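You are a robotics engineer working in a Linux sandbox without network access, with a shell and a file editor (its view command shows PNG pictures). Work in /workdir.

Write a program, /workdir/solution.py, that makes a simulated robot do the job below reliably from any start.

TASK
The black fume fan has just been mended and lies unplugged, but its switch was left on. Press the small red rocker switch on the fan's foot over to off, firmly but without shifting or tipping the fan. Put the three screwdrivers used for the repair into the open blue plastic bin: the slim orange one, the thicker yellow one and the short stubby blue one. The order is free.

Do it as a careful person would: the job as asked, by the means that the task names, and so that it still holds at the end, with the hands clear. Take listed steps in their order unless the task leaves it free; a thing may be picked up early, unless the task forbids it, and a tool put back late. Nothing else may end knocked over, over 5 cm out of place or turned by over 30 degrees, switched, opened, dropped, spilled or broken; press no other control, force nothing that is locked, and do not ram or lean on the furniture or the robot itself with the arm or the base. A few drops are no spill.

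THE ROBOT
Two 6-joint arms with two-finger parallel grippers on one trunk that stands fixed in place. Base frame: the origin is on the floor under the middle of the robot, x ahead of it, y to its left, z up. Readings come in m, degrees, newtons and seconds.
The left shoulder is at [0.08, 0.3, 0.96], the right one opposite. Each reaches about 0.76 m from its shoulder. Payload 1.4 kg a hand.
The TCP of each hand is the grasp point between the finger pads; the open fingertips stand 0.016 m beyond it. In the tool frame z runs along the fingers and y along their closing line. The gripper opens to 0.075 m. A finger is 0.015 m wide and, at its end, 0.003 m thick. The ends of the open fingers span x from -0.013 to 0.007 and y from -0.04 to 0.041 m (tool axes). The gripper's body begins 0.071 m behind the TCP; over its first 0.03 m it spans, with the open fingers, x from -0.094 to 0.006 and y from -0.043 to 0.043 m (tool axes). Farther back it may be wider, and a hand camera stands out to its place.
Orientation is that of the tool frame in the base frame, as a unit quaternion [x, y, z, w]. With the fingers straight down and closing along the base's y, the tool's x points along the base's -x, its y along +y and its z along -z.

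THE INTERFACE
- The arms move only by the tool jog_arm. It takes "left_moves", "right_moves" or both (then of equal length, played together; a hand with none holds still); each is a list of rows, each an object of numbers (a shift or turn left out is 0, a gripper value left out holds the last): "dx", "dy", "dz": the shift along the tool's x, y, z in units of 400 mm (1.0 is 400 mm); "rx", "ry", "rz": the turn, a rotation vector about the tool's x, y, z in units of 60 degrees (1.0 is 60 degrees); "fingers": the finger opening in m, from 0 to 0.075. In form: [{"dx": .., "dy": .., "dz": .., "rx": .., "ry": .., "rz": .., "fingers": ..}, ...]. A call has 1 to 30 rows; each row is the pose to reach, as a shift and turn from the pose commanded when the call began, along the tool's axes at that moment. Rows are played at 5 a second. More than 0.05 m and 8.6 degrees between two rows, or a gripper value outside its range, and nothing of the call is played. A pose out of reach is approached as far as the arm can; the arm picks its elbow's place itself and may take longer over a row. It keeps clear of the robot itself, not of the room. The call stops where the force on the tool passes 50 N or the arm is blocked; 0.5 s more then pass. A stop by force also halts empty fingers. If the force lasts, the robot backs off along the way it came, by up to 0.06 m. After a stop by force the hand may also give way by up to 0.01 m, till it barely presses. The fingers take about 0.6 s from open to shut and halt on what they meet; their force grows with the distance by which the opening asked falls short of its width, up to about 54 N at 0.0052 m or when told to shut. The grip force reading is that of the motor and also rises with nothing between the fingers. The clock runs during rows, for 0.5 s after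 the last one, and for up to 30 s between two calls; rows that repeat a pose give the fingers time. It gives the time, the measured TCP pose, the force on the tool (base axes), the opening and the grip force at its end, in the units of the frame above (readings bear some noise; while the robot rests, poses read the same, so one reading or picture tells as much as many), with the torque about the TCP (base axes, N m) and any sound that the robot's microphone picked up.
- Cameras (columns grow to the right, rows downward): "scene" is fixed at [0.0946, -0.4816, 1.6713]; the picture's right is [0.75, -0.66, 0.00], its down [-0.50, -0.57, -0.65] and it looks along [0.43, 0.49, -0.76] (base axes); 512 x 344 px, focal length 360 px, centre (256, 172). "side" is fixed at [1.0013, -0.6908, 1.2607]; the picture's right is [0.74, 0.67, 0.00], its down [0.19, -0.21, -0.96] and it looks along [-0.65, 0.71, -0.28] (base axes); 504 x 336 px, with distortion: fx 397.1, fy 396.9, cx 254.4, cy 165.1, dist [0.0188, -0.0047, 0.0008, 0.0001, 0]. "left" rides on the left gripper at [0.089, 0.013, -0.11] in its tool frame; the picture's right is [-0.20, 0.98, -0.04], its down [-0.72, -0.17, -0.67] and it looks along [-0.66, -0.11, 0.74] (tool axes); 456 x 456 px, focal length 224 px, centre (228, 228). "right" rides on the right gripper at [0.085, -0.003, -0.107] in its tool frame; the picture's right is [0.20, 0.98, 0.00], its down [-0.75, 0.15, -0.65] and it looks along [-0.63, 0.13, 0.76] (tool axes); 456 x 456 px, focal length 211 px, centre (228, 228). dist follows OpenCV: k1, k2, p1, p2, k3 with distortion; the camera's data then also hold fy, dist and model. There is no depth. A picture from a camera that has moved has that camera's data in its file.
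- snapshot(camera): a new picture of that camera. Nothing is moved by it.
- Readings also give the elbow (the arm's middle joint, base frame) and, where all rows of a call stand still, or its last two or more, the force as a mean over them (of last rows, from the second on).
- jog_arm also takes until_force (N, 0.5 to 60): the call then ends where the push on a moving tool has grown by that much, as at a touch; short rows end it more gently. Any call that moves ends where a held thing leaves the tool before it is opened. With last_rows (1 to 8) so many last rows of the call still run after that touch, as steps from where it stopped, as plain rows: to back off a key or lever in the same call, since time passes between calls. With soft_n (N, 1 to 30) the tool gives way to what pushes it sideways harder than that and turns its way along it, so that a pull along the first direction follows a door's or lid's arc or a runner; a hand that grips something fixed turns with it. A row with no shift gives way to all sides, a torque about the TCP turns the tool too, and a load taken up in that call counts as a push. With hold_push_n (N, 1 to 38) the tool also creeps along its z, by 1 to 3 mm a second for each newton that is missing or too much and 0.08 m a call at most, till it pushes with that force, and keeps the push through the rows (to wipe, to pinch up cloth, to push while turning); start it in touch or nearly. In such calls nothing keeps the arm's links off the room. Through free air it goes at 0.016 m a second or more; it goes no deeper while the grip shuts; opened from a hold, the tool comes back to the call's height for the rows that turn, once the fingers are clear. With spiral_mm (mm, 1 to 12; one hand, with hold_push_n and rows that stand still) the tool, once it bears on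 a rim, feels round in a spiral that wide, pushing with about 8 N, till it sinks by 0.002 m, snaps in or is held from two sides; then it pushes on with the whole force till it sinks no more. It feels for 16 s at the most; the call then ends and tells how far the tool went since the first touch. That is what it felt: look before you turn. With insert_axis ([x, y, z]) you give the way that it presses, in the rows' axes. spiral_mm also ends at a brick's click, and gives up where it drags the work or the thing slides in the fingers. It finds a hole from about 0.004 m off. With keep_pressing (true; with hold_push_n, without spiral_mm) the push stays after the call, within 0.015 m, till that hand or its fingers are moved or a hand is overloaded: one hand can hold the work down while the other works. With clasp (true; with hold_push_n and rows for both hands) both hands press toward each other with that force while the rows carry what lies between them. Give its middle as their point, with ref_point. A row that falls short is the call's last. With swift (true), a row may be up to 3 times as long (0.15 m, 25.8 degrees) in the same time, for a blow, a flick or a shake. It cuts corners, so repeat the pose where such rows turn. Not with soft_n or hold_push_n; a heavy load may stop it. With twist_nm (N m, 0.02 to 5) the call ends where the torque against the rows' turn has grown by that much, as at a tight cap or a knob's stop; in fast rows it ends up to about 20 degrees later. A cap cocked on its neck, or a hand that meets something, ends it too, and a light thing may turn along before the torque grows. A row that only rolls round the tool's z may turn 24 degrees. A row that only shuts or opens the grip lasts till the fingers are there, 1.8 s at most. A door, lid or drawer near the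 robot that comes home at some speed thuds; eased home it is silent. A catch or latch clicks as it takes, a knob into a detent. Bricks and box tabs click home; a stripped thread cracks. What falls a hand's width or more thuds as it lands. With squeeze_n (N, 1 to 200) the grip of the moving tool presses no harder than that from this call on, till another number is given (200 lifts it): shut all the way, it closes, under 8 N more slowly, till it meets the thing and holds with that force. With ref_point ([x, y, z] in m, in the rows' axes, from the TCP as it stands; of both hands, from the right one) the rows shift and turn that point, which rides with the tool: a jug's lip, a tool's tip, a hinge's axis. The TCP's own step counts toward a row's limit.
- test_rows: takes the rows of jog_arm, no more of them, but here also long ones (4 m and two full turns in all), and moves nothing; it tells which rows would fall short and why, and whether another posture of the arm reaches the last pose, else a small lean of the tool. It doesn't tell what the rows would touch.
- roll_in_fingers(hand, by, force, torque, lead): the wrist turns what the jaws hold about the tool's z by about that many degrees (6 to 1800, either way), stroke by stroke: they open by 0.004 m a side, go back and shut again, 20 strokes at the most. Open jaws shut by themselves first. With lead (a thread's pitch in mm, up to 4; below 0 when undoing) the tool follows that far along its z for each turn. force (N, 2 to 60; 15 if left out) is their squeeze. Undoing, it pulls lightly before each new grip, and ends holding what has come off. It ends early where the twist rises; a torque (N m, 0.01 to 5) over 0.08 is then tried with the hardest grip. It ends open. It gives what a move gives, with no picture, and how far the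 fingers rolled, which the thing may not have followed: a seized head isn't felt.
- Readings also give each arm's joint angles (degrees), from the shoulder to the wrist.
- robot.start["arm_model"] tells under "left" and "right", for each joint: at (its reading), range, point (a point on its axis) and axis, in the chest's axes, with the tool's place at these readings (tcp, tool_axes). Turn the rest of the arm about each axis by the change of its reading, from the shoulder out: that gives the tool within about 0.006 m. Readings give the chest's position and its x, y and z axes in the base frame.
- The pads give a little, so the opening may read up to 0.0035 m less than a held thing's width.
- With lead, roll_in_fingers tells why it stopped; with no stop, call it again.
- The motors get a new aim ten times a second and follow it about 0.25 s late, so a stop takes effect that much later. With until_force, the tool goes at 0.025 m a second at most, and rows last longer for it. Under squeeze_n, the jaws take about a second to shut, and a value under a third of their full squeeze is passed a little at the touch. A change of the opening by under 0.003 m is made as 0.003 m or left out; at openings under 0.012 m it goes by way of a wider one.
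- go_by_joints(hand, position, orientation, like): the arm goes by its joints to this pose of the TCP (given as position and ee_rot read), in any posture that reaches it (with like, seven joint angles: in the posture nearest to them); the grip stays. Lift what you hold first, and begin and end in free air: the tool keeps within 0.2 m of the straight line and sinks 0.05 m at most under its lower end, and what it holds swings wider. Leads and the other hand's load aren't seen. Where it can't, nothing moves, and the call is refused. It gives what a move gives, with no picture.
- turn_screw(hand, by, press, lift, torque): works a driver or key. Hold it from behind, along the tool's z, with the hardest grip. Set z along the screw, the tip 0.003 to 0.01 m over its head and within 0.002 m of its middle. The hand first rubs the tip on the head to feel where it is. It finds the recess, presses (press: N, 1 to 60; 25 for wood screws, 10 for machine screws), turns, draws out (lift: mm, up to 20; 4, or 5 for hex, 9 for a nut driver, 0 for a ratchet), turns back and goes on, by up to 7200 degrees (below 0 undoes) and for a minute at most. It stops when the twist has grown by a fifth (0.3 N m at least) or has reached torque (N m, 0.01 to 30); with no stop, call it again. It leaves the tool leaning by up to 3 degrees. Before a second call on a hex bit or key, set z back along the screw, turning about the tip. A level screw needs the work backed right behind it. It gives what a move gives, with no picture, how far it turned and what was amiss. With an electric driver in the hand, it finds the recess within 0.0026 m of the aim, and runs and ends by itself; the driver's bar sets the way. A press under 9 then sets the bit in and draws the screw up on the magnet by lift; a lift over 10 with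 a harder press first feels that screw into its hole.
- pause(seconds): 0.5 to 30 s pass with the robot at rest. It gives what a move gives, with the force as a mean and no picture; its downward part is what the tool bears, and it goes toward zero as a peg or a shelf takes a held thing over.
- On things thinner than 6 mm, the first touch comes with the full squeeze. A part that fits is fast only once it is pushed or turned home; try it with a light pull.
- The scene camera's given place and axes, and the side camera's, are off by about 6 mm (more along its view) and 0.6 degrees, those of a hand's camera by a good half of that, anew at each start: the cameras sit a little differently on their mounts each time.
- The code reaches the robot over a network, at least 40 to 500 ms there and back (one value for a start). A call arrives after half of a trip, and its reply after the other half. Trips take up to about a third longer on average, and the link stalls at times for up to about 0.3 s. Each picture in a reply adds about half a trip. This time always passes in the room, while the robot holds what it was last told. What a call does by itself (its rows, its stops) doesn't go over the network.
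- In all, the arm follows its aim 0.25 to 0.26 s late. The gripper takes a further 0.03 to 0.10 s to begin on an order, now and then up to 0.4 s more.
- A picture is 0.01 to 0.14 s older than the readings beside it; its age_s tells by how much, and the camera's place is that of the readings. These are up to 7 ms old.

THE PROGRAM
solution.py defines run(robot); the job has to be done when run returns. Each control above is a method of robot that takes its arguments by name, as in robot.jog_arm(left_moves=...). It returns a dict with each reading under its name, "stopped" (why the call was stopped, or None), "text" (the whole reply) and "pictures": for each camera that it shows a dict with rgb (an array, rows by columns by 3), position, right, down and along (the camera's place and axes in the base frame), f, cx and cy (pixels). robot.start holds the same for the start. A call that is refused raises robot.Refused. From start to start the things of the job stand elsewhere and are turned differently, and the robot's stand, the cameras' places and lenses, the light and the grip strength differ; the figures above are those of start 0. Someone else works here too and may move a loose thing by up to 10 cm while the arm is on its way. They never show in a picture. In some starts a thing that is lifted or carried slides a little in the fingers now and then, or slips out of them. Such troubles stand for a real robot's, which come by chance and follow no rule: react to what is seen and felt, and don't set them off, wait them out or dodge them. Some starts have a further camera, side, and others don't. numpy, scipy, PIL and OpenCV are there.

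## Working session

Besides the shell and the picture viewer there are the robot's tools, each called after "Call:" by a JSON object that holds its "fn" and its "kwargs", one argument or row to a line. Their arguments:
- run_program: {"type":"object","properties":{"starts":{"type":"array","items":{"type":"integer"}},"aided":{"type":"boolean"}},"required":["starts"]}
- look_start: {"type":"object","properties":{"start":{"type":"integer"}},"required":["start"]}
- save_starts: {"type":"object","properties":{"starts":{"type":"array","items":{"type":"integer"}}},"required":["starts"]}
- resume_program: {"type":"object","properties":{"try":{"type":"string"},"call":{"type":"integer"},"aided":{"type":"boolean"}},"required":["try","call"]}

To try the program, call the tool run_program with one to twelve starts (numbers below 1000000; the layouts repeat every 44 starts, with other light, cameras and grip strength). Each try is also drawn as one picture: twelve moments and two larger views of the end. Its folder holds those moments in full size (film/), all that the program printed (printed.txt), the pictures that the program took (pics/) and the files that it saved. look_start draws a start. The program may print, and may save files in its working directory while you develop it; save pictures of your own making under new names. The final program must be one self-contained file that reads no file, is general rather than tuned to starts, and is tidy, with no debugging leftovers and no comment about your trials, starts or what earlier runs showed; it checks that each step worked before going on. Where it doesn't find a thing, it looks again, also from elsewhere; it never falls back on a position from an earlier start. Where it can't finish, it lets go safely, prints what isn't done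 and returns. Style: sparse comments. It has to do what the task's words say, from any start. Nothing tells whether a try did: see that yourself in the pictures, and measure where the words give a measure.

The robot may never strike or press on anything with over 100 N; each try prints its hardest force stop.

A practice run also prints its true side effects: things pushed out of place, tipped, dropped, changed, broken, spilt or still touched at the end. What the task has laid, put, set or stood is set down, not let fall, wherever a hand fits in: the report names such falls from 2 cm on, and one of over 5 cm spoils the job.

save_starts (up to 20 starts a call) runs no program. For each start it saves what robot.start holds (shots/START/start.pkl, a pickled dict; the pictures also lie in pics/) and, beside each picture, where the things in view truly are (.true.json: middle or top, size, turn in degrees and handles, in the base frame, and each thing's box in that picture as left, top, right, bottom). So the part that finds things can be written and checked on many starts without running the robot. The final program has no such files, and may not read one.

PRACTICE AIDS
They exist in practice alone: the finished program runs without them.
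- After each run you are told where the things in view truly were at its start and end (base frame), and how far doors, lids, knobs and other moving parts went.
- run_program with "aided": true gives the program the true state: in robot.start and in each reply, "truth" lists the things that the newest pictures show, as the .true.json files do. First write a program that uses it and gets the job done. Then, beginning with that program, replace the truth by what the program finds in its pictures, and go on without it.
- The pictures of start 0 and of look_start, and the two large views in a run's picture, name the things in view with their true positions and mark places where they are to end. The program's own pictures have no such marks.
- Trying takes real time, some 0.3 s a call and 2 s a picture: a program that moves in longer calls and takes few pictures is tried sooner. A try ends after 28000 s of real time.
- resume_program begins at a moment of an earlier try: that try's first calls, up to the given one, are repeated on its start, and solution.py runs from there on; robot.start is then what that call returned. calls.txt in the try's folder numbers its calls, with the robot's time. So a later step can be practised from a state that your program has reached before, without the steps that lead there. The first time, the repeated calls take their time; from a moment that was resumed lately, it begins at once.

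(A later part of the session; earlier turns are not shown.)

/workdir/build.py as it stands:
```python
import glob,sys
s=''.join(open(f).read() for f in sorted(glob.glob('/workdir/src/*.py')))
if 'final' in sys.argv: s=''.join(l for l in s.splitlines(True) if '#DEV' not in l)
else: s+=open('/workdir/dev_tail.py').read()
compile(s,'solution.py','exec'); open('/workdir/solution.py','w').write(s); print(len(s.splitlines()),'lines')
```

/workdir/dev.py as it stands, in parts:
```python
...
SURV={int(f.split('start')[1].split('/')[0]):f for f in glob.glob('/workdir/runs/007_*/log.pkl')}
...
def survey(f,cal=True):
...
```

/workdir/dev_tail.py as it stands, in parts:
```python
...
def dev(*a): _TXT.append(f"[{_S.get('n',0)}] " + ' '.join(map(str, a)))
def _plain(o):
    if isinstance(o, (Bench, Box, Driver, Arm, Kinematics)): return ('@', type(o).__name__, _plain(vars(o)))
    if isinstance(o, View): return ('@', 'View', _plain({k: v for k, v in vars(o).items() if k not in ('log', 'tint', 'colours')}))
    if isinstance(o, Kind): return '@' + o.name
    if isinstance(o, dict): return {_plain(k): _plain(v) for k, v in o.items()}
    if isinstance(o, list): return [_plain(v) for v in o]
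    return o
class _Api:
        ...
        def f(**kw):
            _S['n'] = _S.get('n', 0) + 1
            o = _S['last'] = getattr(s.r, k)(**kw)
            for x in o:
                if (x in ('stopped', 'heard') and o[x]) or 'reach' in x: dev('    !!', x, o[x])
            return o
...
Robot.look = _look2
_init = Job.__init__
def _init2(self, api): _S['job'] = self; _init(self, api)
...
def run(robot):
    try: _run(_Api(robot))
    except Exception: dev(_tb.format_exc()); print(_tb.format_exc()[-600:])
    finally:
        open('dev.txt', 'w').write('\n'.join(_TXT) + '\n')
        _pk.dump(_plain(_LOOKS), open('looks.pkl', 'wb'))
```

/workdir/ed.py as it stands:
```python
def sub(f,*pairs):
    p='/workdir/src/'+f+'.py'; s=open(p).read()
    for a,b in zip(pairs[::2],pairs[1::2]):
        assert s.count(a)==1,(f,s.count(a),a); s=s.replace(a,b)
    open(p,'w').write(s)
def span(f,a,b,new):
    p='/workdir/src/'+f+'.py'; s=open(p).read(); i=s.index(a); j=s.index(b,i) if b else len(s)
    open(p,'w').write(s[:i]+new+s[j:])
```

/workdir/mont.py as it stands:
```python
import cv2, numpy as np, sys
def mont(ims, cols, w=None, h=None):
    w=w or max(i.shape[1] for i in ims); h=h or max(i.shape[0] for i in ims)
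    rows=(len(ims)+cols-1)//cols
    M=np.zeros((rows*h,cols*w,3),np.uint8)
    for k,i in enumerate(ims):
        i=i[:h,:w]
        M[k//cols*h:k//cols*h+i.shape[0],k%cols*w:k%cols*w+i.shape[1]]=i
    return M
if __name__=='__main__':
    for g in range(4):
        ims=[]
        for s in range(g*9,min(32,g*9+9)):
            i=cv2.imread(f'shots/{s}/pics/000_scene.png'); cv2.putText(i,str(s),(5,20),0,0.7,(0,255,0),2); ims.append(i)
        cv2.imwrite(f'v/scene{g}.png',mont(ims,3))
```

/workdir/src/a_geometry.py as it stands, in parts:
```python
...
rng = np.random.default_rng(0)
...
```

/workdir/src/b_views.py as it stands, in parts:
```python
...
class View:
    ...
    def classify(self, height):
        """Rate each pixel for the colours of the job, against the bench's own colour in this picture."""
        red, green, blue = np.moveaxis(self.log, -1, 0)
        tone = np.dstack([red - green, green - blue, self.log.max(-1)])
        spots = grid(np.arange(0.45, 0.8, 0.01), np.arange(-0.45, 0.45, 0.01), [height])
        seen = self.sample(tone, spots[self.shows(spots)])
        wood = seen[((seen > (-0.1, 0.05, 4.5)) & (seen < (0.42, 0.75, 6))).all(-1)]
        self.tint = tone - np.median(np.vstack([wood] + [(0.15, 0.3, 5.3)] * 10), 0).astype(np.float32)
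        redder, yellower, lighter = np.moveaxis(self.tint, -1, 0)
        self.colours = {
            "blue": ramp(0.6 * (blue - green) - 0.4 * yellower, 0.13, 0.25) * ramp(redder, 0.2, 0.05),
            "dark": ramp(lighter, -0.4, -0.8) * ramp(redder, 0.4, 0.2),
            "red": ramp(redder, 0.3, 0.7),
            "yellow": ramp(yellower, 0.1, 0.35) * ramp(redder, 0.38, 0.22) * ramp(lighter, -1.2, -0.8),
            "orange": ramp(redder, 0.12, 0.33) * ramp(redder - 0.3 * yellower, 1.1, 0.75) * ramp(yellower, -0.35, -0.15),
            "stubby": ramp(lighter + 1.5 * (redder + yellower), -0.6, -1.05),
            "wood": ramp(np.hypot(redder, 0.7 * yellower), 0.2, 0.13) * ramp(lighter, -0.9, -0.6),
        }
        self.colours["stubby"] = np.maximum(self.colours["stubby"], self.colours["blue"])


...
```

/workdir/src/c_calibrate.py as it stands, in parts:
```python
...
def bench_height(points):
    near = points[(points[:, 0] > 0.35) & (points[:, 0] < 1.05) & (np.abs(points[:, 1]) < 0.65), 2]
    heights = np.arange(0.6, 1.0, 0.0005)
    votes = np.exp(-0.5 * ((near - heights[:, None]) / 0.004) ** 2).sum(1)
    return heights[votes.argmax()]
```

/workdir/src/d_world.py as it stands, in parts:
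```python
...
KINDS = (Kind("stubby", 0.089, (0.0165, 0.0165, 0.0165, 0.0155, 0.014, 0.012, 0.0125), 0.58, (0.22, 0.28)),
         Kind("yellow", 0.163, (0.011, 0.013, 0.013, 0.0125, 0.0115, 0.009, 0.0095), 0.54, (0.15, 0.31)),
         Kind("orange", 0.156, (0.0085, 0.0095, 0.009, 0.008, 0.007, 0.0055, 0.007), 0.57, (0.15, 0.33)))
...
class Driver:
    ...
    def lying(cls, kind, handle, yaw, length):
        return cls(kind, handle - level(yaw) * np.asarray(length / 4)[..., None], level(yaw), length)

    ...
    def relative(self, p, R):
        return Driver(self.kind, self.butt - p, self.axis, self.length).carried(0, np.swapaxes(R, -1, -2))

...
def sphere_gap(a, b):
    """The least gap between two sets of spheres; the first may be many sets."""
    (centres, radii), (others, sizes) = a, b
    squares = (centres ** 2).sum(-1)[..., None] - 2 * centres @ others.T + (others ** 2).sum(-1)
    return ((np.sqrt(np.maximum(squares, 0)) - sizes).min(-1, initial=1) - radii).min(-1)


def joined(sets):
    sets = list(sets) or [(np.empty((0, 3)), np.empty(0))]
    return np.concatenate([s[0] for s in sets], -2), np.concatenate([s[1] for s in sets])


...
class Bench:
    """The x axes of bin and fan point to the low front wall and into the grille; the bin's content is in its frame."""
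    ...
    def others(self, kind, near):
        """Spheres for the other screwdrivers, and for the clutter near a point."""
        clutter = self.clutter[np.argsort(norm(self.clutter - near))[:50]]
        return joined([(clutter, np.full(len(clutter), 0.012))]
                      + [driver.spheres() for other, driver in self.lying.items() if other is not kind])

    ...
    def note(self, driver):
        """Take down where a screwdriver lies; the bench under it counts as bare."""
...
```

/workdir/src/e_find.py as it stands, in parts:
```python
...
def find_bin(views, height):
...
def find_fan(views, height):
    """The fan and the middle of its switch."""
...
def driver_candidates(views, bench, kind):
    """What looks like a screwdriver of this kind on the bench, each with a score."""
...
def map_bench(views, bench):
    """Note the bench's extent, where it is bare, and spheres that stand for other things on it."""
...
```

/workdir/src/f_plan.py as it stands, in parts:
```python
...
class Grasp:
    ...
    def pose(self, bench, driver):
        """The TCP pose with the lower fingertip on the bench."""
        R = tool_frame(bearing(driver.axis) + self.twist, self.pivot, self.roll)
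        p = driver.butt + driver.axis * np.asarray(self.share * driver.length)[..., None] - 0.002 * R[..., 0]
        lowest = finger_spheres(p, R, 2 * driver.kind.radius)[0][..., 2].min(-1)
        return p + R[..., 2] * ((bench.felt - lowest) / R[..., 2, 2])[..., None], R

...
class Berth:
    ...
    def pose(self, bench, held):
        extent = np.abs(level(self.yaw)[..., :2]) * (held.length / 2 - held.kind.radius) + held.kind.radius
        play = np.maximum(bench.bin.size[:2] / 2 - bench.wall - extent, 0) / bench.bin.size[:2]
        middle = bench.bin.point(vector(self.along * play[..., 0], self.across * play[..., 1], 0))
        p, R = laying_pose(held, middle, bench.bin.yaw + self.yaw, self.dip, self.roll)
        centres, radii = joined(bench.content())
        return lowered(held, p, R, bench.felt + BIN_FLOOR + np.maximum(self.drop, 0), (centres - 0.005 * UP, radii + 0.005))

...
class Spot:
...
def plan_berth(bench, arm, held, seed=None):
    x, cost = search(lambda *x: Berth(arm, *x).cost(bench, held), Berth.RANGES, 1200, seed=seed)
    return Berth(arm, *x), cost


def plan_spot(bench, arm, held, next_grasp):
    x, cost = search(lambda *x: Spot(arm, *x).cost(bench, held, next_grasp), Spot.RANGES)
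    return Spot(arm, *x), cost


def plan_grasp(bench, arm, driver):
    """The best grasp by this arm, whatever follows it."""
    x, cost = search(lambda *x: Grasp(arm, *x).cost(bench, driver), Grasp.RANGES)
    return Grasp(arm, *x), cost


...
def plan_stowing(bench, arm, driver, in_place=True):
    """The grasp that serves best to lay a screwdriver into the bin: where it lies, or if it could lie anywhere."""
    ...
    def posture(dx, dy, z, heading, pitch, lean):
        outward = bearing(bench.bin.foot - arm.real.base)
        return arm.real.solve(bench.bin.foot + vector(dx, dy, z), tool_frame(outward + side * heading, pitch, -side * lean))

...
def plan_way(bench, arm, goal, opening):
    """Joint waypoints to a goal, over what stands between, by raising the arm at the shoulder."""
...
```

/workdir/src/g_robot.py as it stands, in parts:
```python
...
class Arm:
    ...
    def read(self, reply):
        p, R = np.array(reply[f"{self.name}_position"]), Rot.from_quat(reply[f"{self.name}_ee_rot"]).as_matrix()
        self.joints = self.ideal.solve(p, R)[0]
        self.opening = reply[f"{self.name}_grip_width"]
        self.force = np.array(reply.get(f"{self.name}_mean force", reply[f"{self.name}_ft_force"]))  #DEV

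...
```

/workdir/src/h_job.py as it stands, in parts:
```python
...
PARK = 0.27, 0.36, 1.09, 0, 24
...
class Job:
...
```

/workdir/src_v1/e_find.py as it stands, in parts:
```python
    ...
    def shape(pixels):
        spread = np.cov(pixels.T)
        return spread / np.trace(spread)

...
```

```bash
cd /workdir && cat > e.py <<'E'
from ed import *
sub('b_views','''        self.tint = tone - np.median(np.vstack([wood] + [(0.15, 0.3, 5.3)] * 10), 0).astype(np.float32)
        redder, yellower, lighter = np.moveaxis(self.tint, -1, 0)
''','''        usual = np.median(np.vstack([wood] + [(0.15, 0.3, 5.3)] * 10), 0).astype(np.float32)
        redder, yellower, lighter = np.moveaxis(tone - usual, -1, 0)
''')
span('d_world','''    (centres, radii), (others, sizes) = a, b
''','''

def joined''','''    centres, radii = a
    points, gaps = np.moveaxis(centres, -1, 0).copy(), np.ones(centres.shape[:-1])
    for other, size in zip(*b):
        gaps = np.minimum(gaps, np.sqrt(sum((x - at) ** 2 for x, at in zip(points, other))) - size)
    return (gaps - radii).min(-1)
''')
E
python e.py; sed -n 60,80p dev.py; cat > t27.py <<'E'
from dev import *
import resource, tracemalloc
def rss(): return resource.getrusage(resource.RUSAGE_SELF).ru_maxrss//1024
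def old_gap(a, b):
    (centres, radii), (others, sizes) = a, b
    squares = (centres ** 2).sum(-1)[..., None] - 2 * centres @ others.T + (others ** 2).sum(-1)
    return ((np.sqrt(np.maximum(squares, 0)) - sizes).min(-1, initial=1) - radii).min(-1)
print('base',rss())
tracemalloc.start()
def T(name,f):
    tracemalloc.reset_peak(); c=tracemalloc.get_traced_memory()[0]; t=time.time(); o=f()
    print(name,'t %.1f'%(time.time()-t),'peak+',(tracemalloc.get_traced_memory()[1]-c)>>20,'now',tracemalloc.get_traced_memory()[0]>>20,'rss',rss()); return o
arms,V,Tr,X=T('survey',lambda:survey(SURV[sorted(SURV)[0]]))
h=bench_height(X)
T('classify',lambda:[v.classify(h) for v in V])
b=T('bin',lambda:find_bin(V,h)); f=T('fan',lambda:find_fan(V,h))
W=Bench(h,b,*f,felt=h+.003); T('map',lambda:map_bench(V,W)); W.knobs=np.zeros((0,3))
for k in KINDS: W.note(max(T('cand',lambda:driver_candidates(V,W,k)),key=itemgetter(0))[1])
r=arms['right']; d=W.lying[KINDS[1]]
g,_,seed=T('stowing',lambda:plan_stowing(W,r,d)); T('grasp',lambda:plan_grasp(W,r,d))
r.held=d.relative(*g.pose(W,d))
T('berth',lambda:plan_berth(W,r,r.held,seed)); T('spot',lambda:plan_spot(W,r,r.held,g))
T('way',lambda:plan_way(W,r,r.posture(*PARK),0.03))
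a=rng.normal(size=(64,50,120,3)),rng.uniform(size=120)*.01; b=rng.normal(size=(70,3)),rng.uniform(size=70)*.01
x=T('new',lambda:sphere_gap(a,b)); y=T('old',lambda:old_gap(a,b)); print(abs(x-y).max())
E
OMP_NUM_THREADS=1 python t27.py
```

```text
    if isinstance(o,tuple) and len(o)==3 and isinstance(o[0],str) and o[0]=='@':
        c=globals()[o[1]]; x=c.__new__(c); x.__dict__.update(unplain(o[2]))
        if c is View: x.log=np.log(cv2.GaussianBlur(x.rgb.astype(np.float32),(0,0),0.6)+10)
        return x
    if isinstance(o,str) and o[:1]=='@': return KN[o[1:]]
    if isinstance(o,dict): return {unplain(k):unplain(v) for k,v in o.items()}
    if isinstance(o,list): return [unplain(v) for v in o]
    return o
def looks(run,pred=lambda l:'survey' not in l['tag']):
    out=[]
    for l in pickle.load(open((run if '/' in run else f'/workdir/runs/{run}')+'/looks.pkl','rb')):
        if pred(l):
            l=unplain(l); l['T']={t['name']:t for t in l['truth'] or []}; l['run']=run.split('/')[-1]
            if l['bench']: l['view'].classify(l['bench'].height)
            out.append(l)
    return out
def full(v,txt='',n=342,boxes=(),lines=(),img=None,pts=()):
    im=(((v.rgb/255.)**.7*255) if img is None else np.dstack([img,img,np.maximum(img,v.hidden*.5)])*255).astype('uint8')
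    pr=lambda P:v.project(P).clip(-3000,3000).round().astype(np.int32)
    for b,col in zip(boxes,[(0,255,0),(255,0,0),(255,255,0)]): cv2.polylines(im,list(pr(b.corners())[BOX_EDGES]),False,col)
    for l,col in zip(lines,[(0,255,0),(255,0,255),(0,255,255)]*3): cv2.polylines(im,[pr(l)],False,col); [cv2.circle(im,p.tolist(),3,col) for p in pr(l)]
base 100
survey t 1.3 peak+ 62 now 37 rss 201
classify t 0.2 peak+ 71 now 102 rss 227
bin t 0.5 peak+ 15 now 102 rss 239
fan t 0.8 peak+ 16 now 102 rss 239
map t 0.3 peak+ 18 now 102 rss 241
cand t 2.4 peak+ 18 now 102 rss 241
cand t 6.4 peak+ 17 now 102 rss 264
cand t 5.6 peak+ 17 now 102 rss 264
stowing t 1.6 peak+ 5 now 102 rss 264
grasp t 0.5 peak+ 12 now 102 rss 264
berth t 0.3 peak+ 23 now 102 rss 264
spot t 1.0 peak+ 13 now 102 rss 264
way t 0.2 peak+ 37 now 102 rss 265
new t 0.1 peak+ 17 now 111 rss 265
old t 0.6 peak+ 615 now 111 rss 870
2.0795865030009963e-14
```

```bash
cd /workdir && python - <<'E'
s=open('dev_tail.py').read()
s=s.replace("_init = Job.__init__","""_survey = Job.survey
def _survey2(self):
    try: _survey(self)
    finally:
        for l in _LOOKS: l['view'] = _plain(l['view'])
Job.survey = _survey2
_init = Job.__init__""")
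s=s.replace("    finally:\n        open('dev.txt'","    finally:\n        import resource; dev('rss', resource.getrusage(resource.RUSAGE_SELF).ru_maxrss // 1024)\n        open('dev.txt'")
open('dev_tail.py','w').write(s)
E
python build.py; rm -rf runs/00[1-6]_*/pics runs/01[0-8]_*/pics
```

```text
1768 lines
```

Call:
{"fn": "run_program", "kwargs": {
  "starts": [28,30,31,44,45,46,47,48,49,53],
  "aided": true
}}

```text
start 28: the program ran to its end; ended at 478 s after 222 calls; force stops 0; side effects: none; picture: runs/024_start28/film.png
truly, at the start (base frame, m): fume fan switch middle [0.543, 0.18, 0.88], turned to 12.0 degrees (shut -12.0, open 12.0); fume fan middle [0.555, 0.241, 0.932], turned -64.0 degrees; flat screwdriver middle [0.652, 0.092, 0.859], turned 4.0 degrees; knob bin middle [0.477, -0.238, 0.912], turned 129.0 degrees; stubby screwdriver middle [0.478, 0.027, 0.869], turned 61.0 degrees; cross-head screwdriver middle [0.624, -0.064, 0.866], turned 5.0 degrees; fan rotor middle [0.555, 0.241, 0.939], turned to 0.0 degrees (shut 0.0, open 360.0); fume fan cord middle [0.598, 0.31, 0.881]; fume fan plug middle [0.596, 0.373, 0.87], turned -94.0 degrees; barrel knob middle [0.494, -0.223, 0.862], turned -43.0 degrees; skirted knob middle [0.519, -0.248, 0.863], turned -90.0 degrees; dome knob middle [0.48, -0.193, 0.865], turned 4.0 degrees; dome knob middle [0.551, -0.225, 0.865], turned 129.0 degrees; skirted knob middle [0.53, -0.19, 0.863], turned 176.0 degrees; barrel knob middle [0.515, -0.165, 0.862], turned -137.0 degrees; roll of copper tape middle [0.705, 0.194, 0.876], turned -75.0 degrees
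truly, at the end (base frame, m): fume fan switch middle [0.544, 0.18, 0.88], turned to -12.0 degrees (shut -12.0, open 12.0); fume fan middle [0.555, 0.241, 0.932], turned -64.0 degrees; flat screwdriver middle [0.47, -0.222, 0.882], turned -141.0 degrees; knob bin middle [0.477, -0.238, 0.911], turned 129.0 degrees; stubby screwdriver middle [0.461, -0.281, 0.873], turned 31.0 degrees; cross-head screwdriver middle [0.465, -0.23, 0.87], turned 24.0 degrees; barrel knob middle [0.494, -0.275, 0.862], turned 51.0 degrees; fan rotor middle [0.555, 0.241, 0.939], turned to 0.0 degrees (shut 0.0, open 360.0); barrel knob middle [0.494, -0.223, 0.862], turned -43.0 degrees; dome knob middle [0.481, -0.193, 0.865], turned 4.0 degrees; skirted knob middle [0.519, -0.248, 0.863], turned -90.0 degrees; dome knob middle [0.551, -0.225, 0.865], turned 129.0 degrees; barrel knob middle [0.503, -0.149, 0.862], turned -137.0 degrees; fume fan plug middle [0.596, 0.373, 0.87], turned -94.0 degrees; fume fan cord middle [0.598, 0.31, 0.881]; skirted knob middle [0.552, -0.201, 0.863], turned 180.0 degrees
truly, parts that move: fume fan switch turns from -12 (shut) to 12 (open) degrees: 12 at the start, -12 to 12 on the way, -12 at the end; fan rotor turns from 0 (shut) to 360 (open) degrees: 0 at the start, 0 to 0 on the way, 0 at the end; range dial turns from 0 (shut) to 240 (open) degrees: 0 at the start, 0 to 0 on the way, 0 at the end

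start 30: the program ran to its end; ended at 382 s after 180 calls; force stops 0; side effects: none; picture: runs/024_start30/film.png
truly, at the start (base frame, m): fume fan switch middle [0.494, 0.143, 0.777], turned to 12.0 degrees (shut -12.0, open 12.0); fume fan middle [0.535, 0.182, 0.828], turned -96.0 degrees; flat screwdriver middle [0.424, -0.013, 0.755], turned 166.0 degrees; knob bin middle [0.522, -0.299, 0.801], turned 1.0 degrees; stubby screwdriver middle [0.434, 0.091, 0.764], turned 79.0 degrees; cross-head screwdriver middle [0.602, -0.125, 0.761], turned -2.0 degrees; barrel knob middle [0.49, -0.29, 0.758], turned -77.0 degrees; skirted knob middle [0.489, -0.323, 0.758], turned 142.0 degrees; dome knob middle [0.487, -0.359, 0.761], turned 1.0 degrees; dome knob middle [0.52, -0.282, 0.761], turned -30.0 degrees; barrel knob middle [0.523, -0.32, 0.758], turned -171.0 degrees; fan rotor middle [0.535, 0.182, 0.835], turned to 0.0 degrees (shut 0.0, open 360.0); dome knob middle [0.555, -0.327, 0.761], turned -124.0 degrees; skirted knob middle [0.556, -0.282, 0.758], turned 17.0 degrees; fume fan cord middle [0.578, 0.263, 0.778]; barrel knob middle [0.555, -0.367, 0.758], turned 95.0 degrees
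truly, at the end (base frame, m): fume fan switch middle [0.494, 0.142, 0.777], turned to -12.0 degrees (shut -12.0, open 12.0); fume fan middle [0.535, 0.182, 0.828], turned -96.0 degrees; flat screwdriver middle [0.508, -0.313, 0.773], turned 87.0 degrees; knob bin middle [0.522, -0.299, 0.801], turned 1.0 degrees; stubby screwdriver middle [0.494, -0.259, 0.77], turned -93.0 degrees; cross-head screwdriver middle [0.539, -0.302, 0.764], turned -92.0 degrees; dome knob middle [0.486, -0.359, 0.761], turned 1.0 degrees; skirted knob middle [0.489, -0.323, 0.758], turned 142.0 degrees; fan rotor middle [0.535, 0.182, 0.835], turned to 0.0 degrees (shut 0.0, open 360.0); barrel knob middle [0.489, -0.29, 0.758], turned -76.0 degrees; barrel knob middle [0.518, -0.32, 0.758], turned -173.0 degrees; dome knob middle [0.518, -0.282, 0.761], turned -30.0 degrees; dome knob middle [0.555, -0.327, 0.761], turned -124.0 degrees; barrel knob middle [0.555, -0.367, 0.758], turned 95.0 degrees; fume fan cord middle [0.578, 0.263, 0.778]
truly, parts that move: fume fan switch turns from -12 (shut) to 12 (open) degrees: 12 at the start, -12 to 12 on the way, -12 at the end; fan rotor turns from 0 (shut) to 360 (open) degrees: 0 at the start, 0 to 0 on the way, 0 at the end; range dial turns from 0 (shut) to 240 (open) degrees: 0 at the start, 0 to 0 on the way, 0 at the end

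start 31: the program ran to its end; ended at 371 s after 182 calls; force stops 0; side effects: none; picture: runs/024_start31/film.png
truly, at the start (base frame, m): fume fan switch middle [0.469, 0.174, 0.797], turned to 12.0 degrees (shut -12.0, open 12.0); fume fan middle [0.494, 0.228, 0.848], turned -77.0 degrees; flat screwdriver middle [0.642, -0.014, 0.776], turned 24.0 degrees; knob bin middle [0.5, -0.387, 0.825], turned 16.0 degrees; stubby screwdriver middle [0.439, 0.082, 0.784], turned 45.0 degrees; cross-head screwdriver middle [0.615, -0.097, 0.783], turned 3.0 degrees; fan rotor middle [0.494, 0.228, 0.854], turned to 0.0 degrees (shut 0.0, open 360.0); fume fan cord middle [0.562, 0.281, 0.82]; fume fan plug middle [0.563, 0.327, 0.79], turned -21.0 degrees; barrel knob middle [0.465, -0.387, 0.779], turned -62.0 degrees; dome knob middle [0.493, -0.371, 0.782], turned -15.0 degrees; skirted knob middle [0.473, -0.421, 0.78], turned 157.0 degrees; barrel knob middle [0.507, -0.409, 0.779], turned -156.0 degrees; skirted knob middle [0.53, -0.362, 0.78], turned 32.0 degrees; dome knob middle [0.541, -0.408, 0.782], turned -109.0 degrees; skirted knob middle [0.522, -0.453, 0.78], turned 63.0 degrees
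truly, at the end (base frame, m): fume fan switch middle [0.47, 0.174, 0.797], turned to -12.0 degrees (shut -12.0, open 12.0); fume fan middle [0.494, 0.228, 0.848], turned -77.0 degrees; flat screwdriver middle [0.526, -0.372, 0.789], turned 89.0 degrees; knob bin middle [0.5, -0.387, 0.825], turned 16.0 degrees; stubby screwdriver middle [0.509, -0.354, 0.787], turned -75.0 degrees; cross-head screwdriver middle [0.48, -0.388, 0.787], turned -71.0 degrees; fan rotor middle [0.494, 0.228, 0.854], turned to 0.0 degrees (shut 0.0, open 360.0); barrel knob middle [0.447, -0.4, 0.779], turned -77.0 degrees; skirted knob middle [0.473, -0.421, 0.78], turned 157.0 degrees; dome knob middle [0.497, -0.371, 0.782], turned -17.0 degrees; barrel knob middle [0.507, -0.409, 0.779], turned -156.0 degrees; skirted knob middle [0.531, -0.359, 0.78], turned 33.0 degrees; fume fan cord middle [0.562, 0.282, 0.82]; skirted knob middle [0.522, -0.453, 0.78], turned 63.0 degrees; dome knob middle [0.541, -0.408, 0.782], turned -110.0 degrees; fume fan plug middle [0.563, 0.327, 0.79], turned -21.0 degrees
truly, parts that move: fume fan switch turns from -12 (shut) to 12 (open) degrees: 12 at the start, -12 to 12 on the way, -12 at the end; fan rotor turns from 0 (shut) to 360 (open) degrees: 0 at the start, 0 to 0 on the way, 0 at the end

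start 44: the program ran to its end; ended at 552 s after 233 calls; force stops 0; side effects: none; picture: runs/024_start44/film.png
truly, at the start (base frame, m): fume fan switch middle [0.531, 0.237, 0.863], turned to 12.0 degrees (shut -12.0, open 12.0); fume fan middle [0.563, 0.287, 0.913], turned -85.0 degrees; flat screwdriver middle [0.611, 0.118, 0.843], turned 165.0 degrees; knob bin middle [0.584, -0.298, 0.893], turned 93.0 degrees; stubby screwdriver middle [0.526, 0.014, 0.852], turned 33.0 degrees; cross-head screwdriver middle [0.668, -0.104, 0.851], turned 1.0 degrees; fume fan cord middle [0.642, 0.27, 0.877]; fume fan plug middle [0.646, 0.32, 0.856], turned -89.0 degrees; dome knob middle [0.566, -0.301, 0.85], turned 62.0 degrees; skirted knob middle [0.565, -0.264, 0.846], turned 109.0 degrees; barrel knob middle [0.576, -0.331, 0.846], turned 15.0 degrees; barrel knob middle [0.607, -0.295, 0.846], turned -79.0 degrees; skirted knob middle [0.611, -0.331, 0.846], turned -126.0 degrees; dome knob middle [0.613, -0.263, 0.85], turned -32.0 degrees; barrel knob middle [0.656, -0.261, 0.846], turned -173.0 degrees; roll of copper tape middle [0.781, 0.172, 0.861], turned -100.0 degrees
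truly, at the end (base frame, m): fume fan switch middle [0.532, 0.237, 0.863], turned to -12.0 degrees (shut -12.0, open 12.0); fume fan middle [0.563, 0.287, 0.913], turned -85.0 degrees; flat screwdriver middle [0.575, -0.287, 0.853], turned 7.0 degrees; knob bin middle [0.584, -0.298, 0.893], turned 93.0 degrees; stubby screwdriver middle [0.536, -0.319, 0.858], turned 0.0 degrees; cross-head screwdriver middle [0.568, -0.271, 0.852], turned -5.0 degrees; fan rotor middle [0.563, 0.287, 0.92], turned to 0.0 degrees (shut 0.0, open 360.0); dome knob middle [0.567, -0.307, 0.85], turned 61.0 degrees; barrel knob middle [0.576, -0.331, 0.846], turned 15.0 degrees; skirted knob middle [0.571, -0.251, 0.846], turned 111.0 degrees; barrel knob middle [0.607, -0.295, 0.846], turned -79.0 degrees; skirted knob middle [0.611, -0.331, 0.846], turned -126.0 degrees; fume fan cord middle [0.642, 0.27, 0.877]; dome knob middle [0.613, -0.263, 0.85], turned -32.0 degrees; fume fan plug middle [0.646, 0.32, 0.856], turned -88.0 degrees
truly, parts that move: fume fan switch turns from -12 (shut) to 12 (open) degrees: 12 at the start, -12 to 12 on the way, -12 at the end; fan rotor turns from 0 (shut) to 360 (open) degrees: 0 at the start, 0 to 0 on the way, 0 at the end; range dial turns from 0 (shut) to 240 (open) degrees: 0 at the start, 0 to 0 on the way, 0 at the end

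start 45: the program ran to its end; ended at 572 s after 258 calls; force stops 0; side effects: none; picture: runs/024_start45/film.png
truly, at the start (base frame, m): fume fan switch middle [0.517, 0.278, 0.883], turned to 12.0 degrees (shut -12.0, open 12.0); fume fan middle [0.543, 0.335, 0.933], turned -79.0 degrees; flat screwdriver middle [0.666, 0.08, 0.863], turned 75.0 degrees; knob bin middle [0.599, -0.205, 0.918], turned 161.0 degrees; stubby screwdriver middle [0.567, 0.038, 0.871], turned 85.0 degrees; cross-head screwdriver middle [0.683, -0.017, 0.87], turned 5.0 degrees; skirted knob middle [0.56, -0.209, 0.867], turned 177.0 degrees; dome knob middle [0.595, -0.222, 0.869], turned 130.0 degrees; dome knob middle [0.578, -0.165, 0.869], turned 36.0 degrees; barrel knob middle [0.606, -0.183, 0.866], turned -11.0 degrees; barrel knob middle [0.627, -0.225, 0.866], turned 83.0 degrees; barrel knob middle [0.593, -0.125, 0.866], turned -105.0 degrees; skirted knob middle [0.64, -0.193, 0.867], turned -58.0 degrees; skirted knob middle [0.619, -0.139, 0.867], turned -152.0 degrees; dome knob middle [0.655, -0.158, 0.869], turned 161.0 degrees; fan rotor middle [0.543, 0.335, 0.94], turned to -0.0 degrees (shut 0.0, open 360.0)
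truly, at the end (base frame, m): fume fan switch middle [0.518, 0.279, 0.883], turned to -12.0 degrees (shut -12.0, open 12.0); fume fan middle [0.543, 0.335, 0.933], turned -79.0 degrees; flat screwdriver middle [0.643, -0.234, 0.866], turned -112.0 degrees; knob bin middle [0.599, -0.205, 0.918], turned 161.0 degrees; stubby screwdriver middle [0.611, -0.245, 0.875], turned 87.0 degrees; cross-head screwdriver middle [0.591, -0.228, 0.885], turned 67.0 degrees; fume fan cord middle [0.6, 0.39, 0.921]; skirted knob middle [0.56, -0.209, 0.867], turned 177.0 degrees; fume fan plug middle [0.618, 0.417, 0.876], turned -80.0 degrees; dome knob middle [0.595, -0.222, 0.869], turned 130.0 degrees; dome knob middle [0.578, -0.165, 0.869], turned 36.0 degrees; barrel knob middle [0.606, -0.183, 0.866], turned -11.0 degrees; barrel knob middle [0.625, -0.225, 0.866], turned 80.0 degrees
truly, parts that move: fume fan switch turns from -12 (shut) to 12 (open) degrees: 12 at the start, -12 to 12 on the way, -12 at the end; fan rotor turns from 0 (shut) to 360 (open) degrees: -0 at the start, -0 to -0 on the way, -0 at the end

start 46: the program ran to its end; ended at 359 s after 175 calls; force stops 0; side effects: none; picture: runs/024_start46/film.png
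truly, at the start (base frame, m): fume fan switch middle [0.601, 0.139, 0.754], turned to 12.0 degrees (shut -12.0, open 12.0); fume fan middle [0.631, 0.185, 0.801], turned -87.0 degrees; flat screwdriver middle [0.53, -0.069, 0.735], turned -113.0 degrees; knob bin middle [0.583, -0.29, 0.783], turned 156.0 degrees; stubby screwdriver middle [0.615, -0.01, 0.743], turned -82.0 degrees; cross-head screwdriver middle [0.678, -0.105, 0.741], turned 3.0 degrees; dome knob middle [0.567, -0.25, 0.741], turned 31.0 degrees
truly, at the end (base frame, m): fume fan switch middle [0.601, 0.139, 0.754], turned to -12.0 degrees (shut -12.0, open 12.0); fume fan middle [0.631, 0.185, 0.801], turned -87.0 degrees; flat screwdriver middle [0.596, -0.284, 0.749], turned -122.0 degrees; knob bin middle [0.583, -0.291, 0.783], turned 156.0 degrees; stubby screwdriver middle [0.602, -0.337, 0.747], turned 70.0 degrees; cross-head screwdriver middle [0.592, -0.308, 0.745], turned 48.0 degrees
truly, parts that move: fume fan switch turns from -12 (shut) to 12 (open) degrees: 12 at the start, -12 to 12 on the way, -12 at the end; fan rotor turns from 0 (shut) to 360 (open) degrees: 0 at the start, 0 to 0 on the way, 0 at the end; range dial turns from 0 (shut) to 240 (open) degrees: 0 at the start, 0 to 0 on the way, 0 at the end

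start 47: the program ran to its end; ended at 586 s after 258 calls; force stops 0; side effects: none; picture: runs/024_start47/film.png
truly, at the start (base frame, m): fume fan switch middle [0.564, 0.163, 0.824], turned to 12.0 degrees (shut -12.0, open 12.0); fume fan middle [0.606, 0.204, 0.87], turned -101.0 degrees; flat screwdriver middle [0.734, 0.055, 0.805], turned 58.0 degrees; knob bin middle [0.548, -0.244, 0.856], turned -179.0 degrees; stubby screwdriver middle [0.51, -0.003, 0.813], turned 112.0 degrees; cross-head screwdriver middle [0.673, -0.08, 0.812], turned 0.0 degrees; skirted knob middle [0.513, -0.261, 0.809], turned -163.0 degrees; dome knob middle [0.514, -0.215, 0.811], turned 56.0 degrees; dome knob middle [0.55, -0.261, 0.811], turned 150.0 degrees; barrel knob middle [0.546, -0.222, 0.808], turned 9.0 degrees; barrel knob middle [0.514, -0.174, 0.808], turned -85.0 degrees; skirted knob middle [0.543, -0.178, 0.809], turned -132.0 degrees; fan rotor middle [0.606, 0.204, 0.876], turned to 0.0 degrees (shut 0.0, open 360.0); dome knob middle [0.584, -0.183, 0.811], turned -179.0 degrees; fume fan cord middle [0.649, 0.298, 0.822]; fume fan plug middle [0.654, 0.336, 0.816], turned -88.0 degrees
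truly, at the end (base frame, m): fume fan switch middle [0.565, 0.163, 0.824], turned to -12.0 degrees (shut -12.0, open 12.0); fume fan middle [0.606, 0.204, 0.87], turned -101.0 degrees; flat screwdriver middle [0.56, -0.233, 0.818], turned -93.0 degrees; knob bin middle [0.548, -0.244, 0.856], turned -179.0 degrees; stubby screwdriver middle [0.539, -0.291, 0.817], turned 90.0 degrees; cross-head screwdriver middle [0.57, -0.248, 0.811], turned 97.0 degrees; skirted knob middle [0.513, -0.261, 0.809], turned -163.0 degrees; dome knob middle [0.511, -0.214, 0.811], turned 55.0 degrees; barrel knob middle [0.53, -0.23, 0.808], turned 1.0 degrees; dome knob middle [0.549, -0.261, 0.811], turned 151.0 degrees; barrel knob middle [0.514, -0.174, 0.808], turned -85.0 degrees; fan rotor middle [0.606, 0.204, 0.876], turned to 0.0 degrees (shut 0.0, open 360.0); skirted knob middle [0.543, -0.178, 0.809], turned -132.0 degrees; barrel knob middle [0.599, -0.248, 0.808], turned 95.0 degrees
truly, parts that move: fume fan switch turns from -12 (shut) to 12 (open) degrees: 12 at the start, -12 to 12 on the way, -12 at the end; fan rotor turns from 0 (shut) to 360 (open) degrees: 0 at the start, 0 to 0 on the way, 0 at the end; range dial turns from 0 (shut) to 240 (open) degrees: 0 at the start, 0 to 0 on the way, 0 at the end

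start 48: the program ran to its end; ended at 516 s after 223 calls; force stops 0; side effects: none; picture: runs/024_start48/film.png
truly, at the start (base frame, m): fume fan middle [0.593, 0.195, 0.848], turned -92.0 degrees; flat screwdriver middle [0.452, 0.057, 0.779], turned 84.0 degrees; knob bin middle [0.47, -0.37, 0.829], turned -14.0 degrees; stubby screwdriver middle [0.619, 0.071, 0.787], turned -20.0 degrees; cross-head screwdriver middle [0.612, -0.1, 0.782], turned -2.0 degrees; barrel knob middle [0.44, -0.353, 0.782], turned -92.0 degrees; skirted knob middle [0.431, -0.385, 0.782], turned 127.0 degrees; dome knob middle [0.419, -0.42, 0.784], turned -14.0 degrees; dome knob middle [0.472, -0.352, 0.784], turned -45.0 degrees; barrel knob middle [0.465, -0.391, 0.782], turned 174.0 degrees; fan rotor middle [0.593, 0.195, 0.854], turned to -0.0 degrees (shut 0.0, open 360.0); skirted knob middle [0.457, -0.435, 0.782], turned 33.0 degrees; fume fan plug middle [0.615, 0.318, 0.793], turned -92.0 degrees; skirted knob middle [0.507, -0.363, 0.782], turned 2.0 degrees; fume fan cord middle [0.643, 0.251, 0.817]; roll of copper tape middle [0.754, 0.142, 0.795], turned -75.0 degrees
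truly, at the end (base frame, m): fume fan switch middle [0.557, 0.147, 0.799], turned to -12.0 degrees (shut -12.0, open 12.0); fume fan middle [0.593, 0.195, 0.848], turned -92.0 degrees; flat screwdriver middle [0.49, -0.382, 0.794], turned 67.0 degrees; knob bin middle [0.47, -0.37, 0.829], turned -14.0 degrees; stubby screwdriver middle [0.495, -0.344, 0.791], turned -102.0 degrees; cross-head screwdriver middle [0.453, -0.371, 0.79], turned -98.0 degrees; dome knob middle [0.419, -0.42, 0.784], turned -14.0 degrees; skirted knob middle [0.431, -0.385, 0.782], turned 127.0 degrees; barrel knob middle [0.434, -0.355, 0.782], turned -89.0 degrees; skirted knob middle [0.445, -0.429, 0.782], turned 34.0 degrees; barrel knob middle [0.465, -0.391, 0.782], turned 174.0 degrees; dome knob middle [0.476, -0.356, 0.784], turned -46.0 degrees; dome knob middle [0.498, -0.407, 0.784], turned -140.0 degrees; barrel knob middle [0.488, -0.448, 0.782], turned 80.0 degrees; skirted knob middle [0.507, -0.363, 0.782], turned 2.0 degrees; fan rotor middle [0.593, 0.195, 0.854], turned to -0.0 degrees (shut 0.0, open 360.0)
truly, parts that move: fan rotor turns from 0 (shut) to 360 (open) degrees: -0 at the start, -0 to -0 on the way, -0 at the end; fume fan switch turns from -12 (shut) to 12 (open) degrees: 12 at the start, -12 to 12 on the way, -12 at the end; range dial turns from 0 (shut) to 240 (open) degrees: 0 at the start, 0 to 0 on the way, 0 at the end

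start 49: the program ran to its end; ended at 377 s after 169 calls; force stops 0; side effects: none; picture: runs/024_start49/film.png
truly, at the start (base frame, m): fume fan switch middle [0.615, 0.118, 0.874], turned to 12.0 degrees (shut -12.0, open 12.0); fume fan middle [0.648, 0.163, 0.919], turned -90.0 degrees; flat screwdriver middle [0.671, -0.038, 0.857], turned 7.0 degrees; knob bin middle [0.562, -0.308, 0.908], turned -83.0 degrees; stubby screwdriver middle [0.53, -0.051, 0.866], turned -66.0 degrees; cross-head screwdriver middle [0.673, -0.139, 0.864], turned 0.0 degrees; skirted knob middle [0.496, -0.32, 0.86], turned -36.0 degrees; dome knob middle [0.498, -0.279, 0.863], turned -83.0 degrees; barrel knob middle [0.495, -0.349, 0.859], turned 11.0 degrees; skirted knob middle [0.534, -0.277, 0.86], turned 58.0 degrees; barrel knob middle [0.541, -0.312, 0.859], turned 105.0 degrees; barrel knob middle [0.568, -0.275, 0.859], turned -161.0 degrees; fume fan plug middle [0.652, 0.284, 0.867], turned -93.0 degrees; dome knob middle [0.579, -0.305, 0.863], turned -114.0 degrees; fan rotor middle [0.648, 0.163, 0.925], turned to -0.0 degrees (shut 0.0, open 360.0); fume fan cord middle [0.701, 0.228, 0.903]
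truly, at the end (base frame, m): fume fan switch middle [0.616, 0.118, 0.874], turned to -12.0 degrees (shut -12.0, open 12.0); fume fan middle [0.648, 0.163, 0.919], turned -90.0 degrees; flat screwdriver middle [0.55, -0.275, 0.874], turned 23.0 degrees; knob bin middle [0.562, -0.308, 0.908], turned -83.0 degrees; stubby screwdriver middle [0.598, -0.289, 0.87], turned -175.0 degrees; cross-head screwdriver middle [0.559, -0.327, 0.868], turned -3.0 degrees; dome knob middle [0.498, -0.279, 0.863], turned -83.0 degrees; barrel knob middle [0.543, -0.303, 0.859], turned 104.0 degrees; barrel knob middle [0.568, -0.275, 0.859], turned -161.0 degrees; dome knob middle [0.579, -0.305, 0.863], turned -114.0 degrees; skirted knob middle [0.582, -0.341, 0.86], turned -67.0 degrees
truly, parts that move: fume fan switch turns from -12 (shut) to 12 (open) degrees: 12 at the start, -12 to 12 on the way, -12 at the end; fan rotor turns from 0 (shut) to 360 (open) degrees: -0 at the start, -0 to -0 on the way, -0 at the end; range dial turns from 0 (shut) to 240 (open) degrees: 0 at the start, 0 to 0 on the way, 0 at the end

start 53: the program ran to its end; ended at 590 s after 282 calls; force stops 0; side effects: none; picture: runs/024_start53/film.png
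truly, at the start (base frame, m): fume fan middle [0.58, 0.203, 0.835], turned -94.0 degrees; flat screwdriver middle [0.572, -0.037, 0.771], turned -71.0 degrees; knob bin middle [0.638, -0.344, 0.821], turned -156.0 degrees; stubby screwdriver middle [0.649, 0.021, 0.78], turned 176.0 degrees; cross-head screwdriver middle [0.708, -0.075, 0.777], turned 6.0 degrees; fan rotor middle [0.579, 0.203, 0.841], turned to 0.0 degrees (shut 0.0, open 360.0); barrel knob middle [0.578, -0.29, 0.774], turned -62.0 degrees; dome knob middle [0.596, -0.329, 0.777], turned 79.0 degrees; skirted knob middle [0.606, -0.282, 0.775], turned -109.0 degrees; fume fan plug middle [0.63, 0.352, 0.784], turned -65.0 degrees; skirted knob middle [0.613, -0.373, 0.775], turned -140.0 degrees; fume fan cord middle [0.634, 0.263, 0.791]; barrel knob middle [0.627, -0.324, 0.774], turned 32.0 degrees; dome knob middle [0.645, -0.271, 0.777], turned -156.0 degrees; dome knob middle [0.647, -0.36, 0.777], turned 173.0 degrees; skirted knob middle [0.658, -0.307, 0.775], turned -15.0 degrees
truly, at the end (base frame, m): fume fan switch middle [0.544, 0.159, 0.789], turned to -12.0 degrees (shut -12.0, open 12.0); fume fan middle [0.58, 0.203, 0.835], turned -94.0 degrees; flat screwdriver middle [0.68, -0.307, 0.781], turned 109.0 degrees; knob bin middle [0.638, -0.344, 0.821], turned -156.0 degrees; stubby screwdriver middle [0.67, -0.376, 0.784], turned 117.0 degrees; cross-head screwdriver middle [0.658, -0.328, 0.783], turned -57.0 degrees; fan rotor middle [0.579, 0.203, 0.841], turned to -0.0 degrees (shut 0.0, open 360.0)
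truly, parts that move: fan rotor turns from 0 (shut) to 360 (open) degrees: 0 at the start, 0 to 0 on the way, -0 at the end; fume fan switch turns from -12 (shut) to 12 (open) degrees: 12 at the start, -12 to 12 on the way, -12 at the end
```

```bash
cd /workdir && python lg.py 'FAIL|stopped|SLID|MOVED|reach|rss' 024 | cut -c1-160 | tr '\n' ' ' | sed 's/== /\n/g'; echo; OMP_NUM_THREADS=1 python t26.py 024 | awk '{d=$(NF-2)-$NF; if (d>18) print}';  OMP_NUM_THREADS=1 python t26.py 023_start1 2>/dev/null | awk '{d=$(NF-2)-$NF; if (d>18) print}'; cat t26.py lg.py; grep -h "seen " runs/02[234]_*/dev.txt | awk '{print $3,$4}' | sort | awk '{a[$1]=a[$1]" "$2} END{for(k in a) print k, substr(a[k],1,80)}'; grep -h " aim " runs/02[234]_*/dev.txt | awk '{print $3}' | sort | head -12 | tr '\n' ' '
```

```text
024_start28 [222] rss 266 
024_start30 [180] rss 268 
024_start31 [182] rss 265 
024_start44 [233] rss 264 
024_start45 [258] rss 264 
024_start46 [175] rss 269 
024_start47 [198] FAILED there is no room to set the orange screwdriver down [258] rss 282 
024_start48 [223] rss 265 
024_start49 [169] rss 264 
024_start53 [91] !! stopped stopped in row 7 right hand: the held thing left the tool [91] FAILED the stubby screwdriver slipped out of the fingers [282] rss 265 
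024_start44 224 orange 11.1 -0.1 0.3 (6, 3, 7) 4 est butt/mid/tip [47. 42. 38.] true mid 40 -> 17
024_start45 174 yellow 17.6 -0.5 -0.2 (-5, 1, -8) -8 est butt/mid/tip [55. 53. 52.] true mid 54 -> 30
024_start45 249 orange 21.2 0.6 -0.9 (185, 7, 28) 7 est butt/mid/tip [59. 50. 41.] true mid 48 -> 11
024_start46 129 yellow 16.4 -0.5 -0.8 (-11, 14, -13) -8 est butt/mid/tip [64. 46. 27.] true mid 46 -> 16
024_start47 248 orange 8.1 0.6 -0.4 (179, -6, 13) 3 est butt/mid/tip [32. 40. 47.] true mid 38 -> 19
024_start49 80 stubby 4.8 -0.7 -0.4 (4, 7, -12) 4 est butt/mid/tip [45. 40. 35.] true mid 42 -> 20
024_start53 272 orange 16.5 0.5 -0.8 (15, -3, -25) -10 est butt/mid/tip [38. 43. 48.] true mid 42 -> 16
from dev import *
import re
for d in sorted(sum((glob.glob(f"runs/{a.replace('_','_start')}"+('' if '_' in a else '_*')) for a in sys.argv[1:]),[])):
  A=looks(d); txt=open(d+'/dev.txt').read()
  for i,l in enumerate(A):
    v=l['view']
    if l['tag'].endswith('lay_in_bin/lay') and v.arm.held:
        B=l['bench']; h=v.arm.held.carried(v.tcp,v.tool); n=NAMES[h.kind.name]; t=l['T'].get(n)
        after=next((m['T'][n] for m in A[i+1:i+4] if n in m['T']),None); z0=next(m['T']['knob bin']['foot_top_z'][0] for m in A if 'knob bin' in m['T'])
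        b=[x for k,x in re.findall(r'\[(\d+)\] +berth (.*)',txt) if int(k)<l['n']][-1]
        print(d[5:],l['n'],h.kind.name,b,'est butt/mid/tip',((h.at([0,.5,1])[:,2]-B.felt)*1e3).round(),'true mid',t and round((t['centre'][2]-z0)*1e3),'->',after and round((after['centre'][2]-z0)*1e3))
import sys,re,glob
pat=re.compile(sys.argv[1]); 
for r in sys.argv[2:]:
  for d in sorted(glob.glob('runs/'+(r.replace('_','_start') if '_' in r else r+'_*'))):
    print('==',d[5:])
    for l in open(d+'/dev.txt'):
        if pat.search(l): print(re.sub(r' +',' ',re.sub(r'array|np.float64|[(),]|; the commanded.*','',l.rstrip()))[:150])
orange  0.55 0.61 0.66 0.66 0.66 0.66 0.67 0.67 0.68 0.68 0.69 0.69 0.69 0.7 0.7 0.71 0
yellow  0.64 0.65 0.66 0.67 0.68 0.68 0.69 0.7 0.7 0.71 0.71 0.72 0.72 0.73 0.73 0.73 0
stubby  0.64 0.66 0.69 0.7 0.71 0.72 0.72 0.72 0.72 0.73 0.74 0.74 0.74 0.75 0.75 0.75 
0.04 0.18 0.22 0.24 0.42 0.64 0.66 0.68 0.69 0.69 0.69 0.7 
```

```bash
cd /workdir && python lg.py '.' 024_47 | sed -n '/orange direct/,$p' | grep -v touch | head -75
```

```text
[158] orange direct 2896.5 0.15 45 -18 0 ideal 8.1 -13 0 easy right 9.3 0.14 51 -21 -16
[161] aim 0.93 [1.6 3.7 0. ] 0 150
[163] lower 11 [-0.8 0.8 3.5]
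[164] lower 3 [-0.6 0. 2.9]
[165] aim 0.92 [ 3. -0.2 -2.7] 0 150
[171] rise 0.1 3.1
[172] aim 0.99 [ 1.8 -2.9 -1.7] -6 150
[172] miss [3.2 0.2 3.6]
[174] grip 17.3 of 19.0 [1. 1.9 5.2]
[176] spot 5.7 0.52 -0.04 -64 -16
[178] lower 40 [-0.6 0.2 1.4]
[179] lower 30 [ 3.5 -0.7 10.9]
[180] lower 20 [ 8.8 -0.6 20.7]
[181] down 20 [1.2 1.3 6.2] 17.0
[184] spot 159.4 0.48 -0.02 -70 -34
[186] lower 42 [-0.3 -0.6 3.3]
[187] lower 36 [ 7.1 1.2 16.9]
[188] down 36 [1.6 1.1 5.4] 17.0
[191] spot 210.7 0.51 -0.02 144 35
[194] lower 50 [ 0.9 4.6 11.8]
[195] down 50 [0.9 2.9 2.7] 17.0
[198] FAILED there is no room to set the orange screwdriver down
[198] spot 26.9 0.50 -0.04 58 -32
[202] lower 34 [-3.9 -0.4 -4.7]
[203] lower 16 [-4.2 -0.4 -3.3]
[204] lower -3 [-4.3 -1.2 -3.7]
[204] down -3 [-4.3 -1.2 -3.7] 17.0
[219] seen orange 0.73 [475. -71.] 63
[219] orange direct 8.0 0.21 9 1 0 ideal 7.7 16 180 easy right 0.0 0.19 0 0 0
[221] aim 0.86 [-1.7 2.6 0. ] -2 146
[223] lower 11 [0.5 0.3 1.3]
[224] lower 3 [0.4 0.8 2.6]
[225] aim 0.9 [ 0.2 0.4 -3.6] 0 146
[230] rise -1.2 1.8
[231] aim 0.93 [ 0.3 -0.8 -2.8] 0 146
[231] miss [0.7 0.5 0.1]
[233] grip 19.1 of 18.1 [0.1 0.6 5.1]
[235] berth 8.1 0.6 -0.4 179 -6 13 3
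[239] bin 0.93 hold 19.1 0.84
[240] lower 116 [ -3.3 0.2 -11. ]
[241] lower 107 [-2.1 0.2 -1.8]
[242] lower 84 [-2.7 0.8 -7. ]
[243] lower 67 [-2.9 1.2 -5.8]
[244] lower 48 [-3.1 0.2 -6.8]
[245] lower 35 [-1.3 1.2 -1.7]
[246] lower 16 [-2.5 0.6 -1.7]
[247] lower -2 [-2.7 1. -1.7]
[247] down -2 [-2.7 1. -1.7] 19.1
[257] bin [-0.2 2.8] 0 0.98
[257] areas [888 1036 776]
[258] rss 282
```

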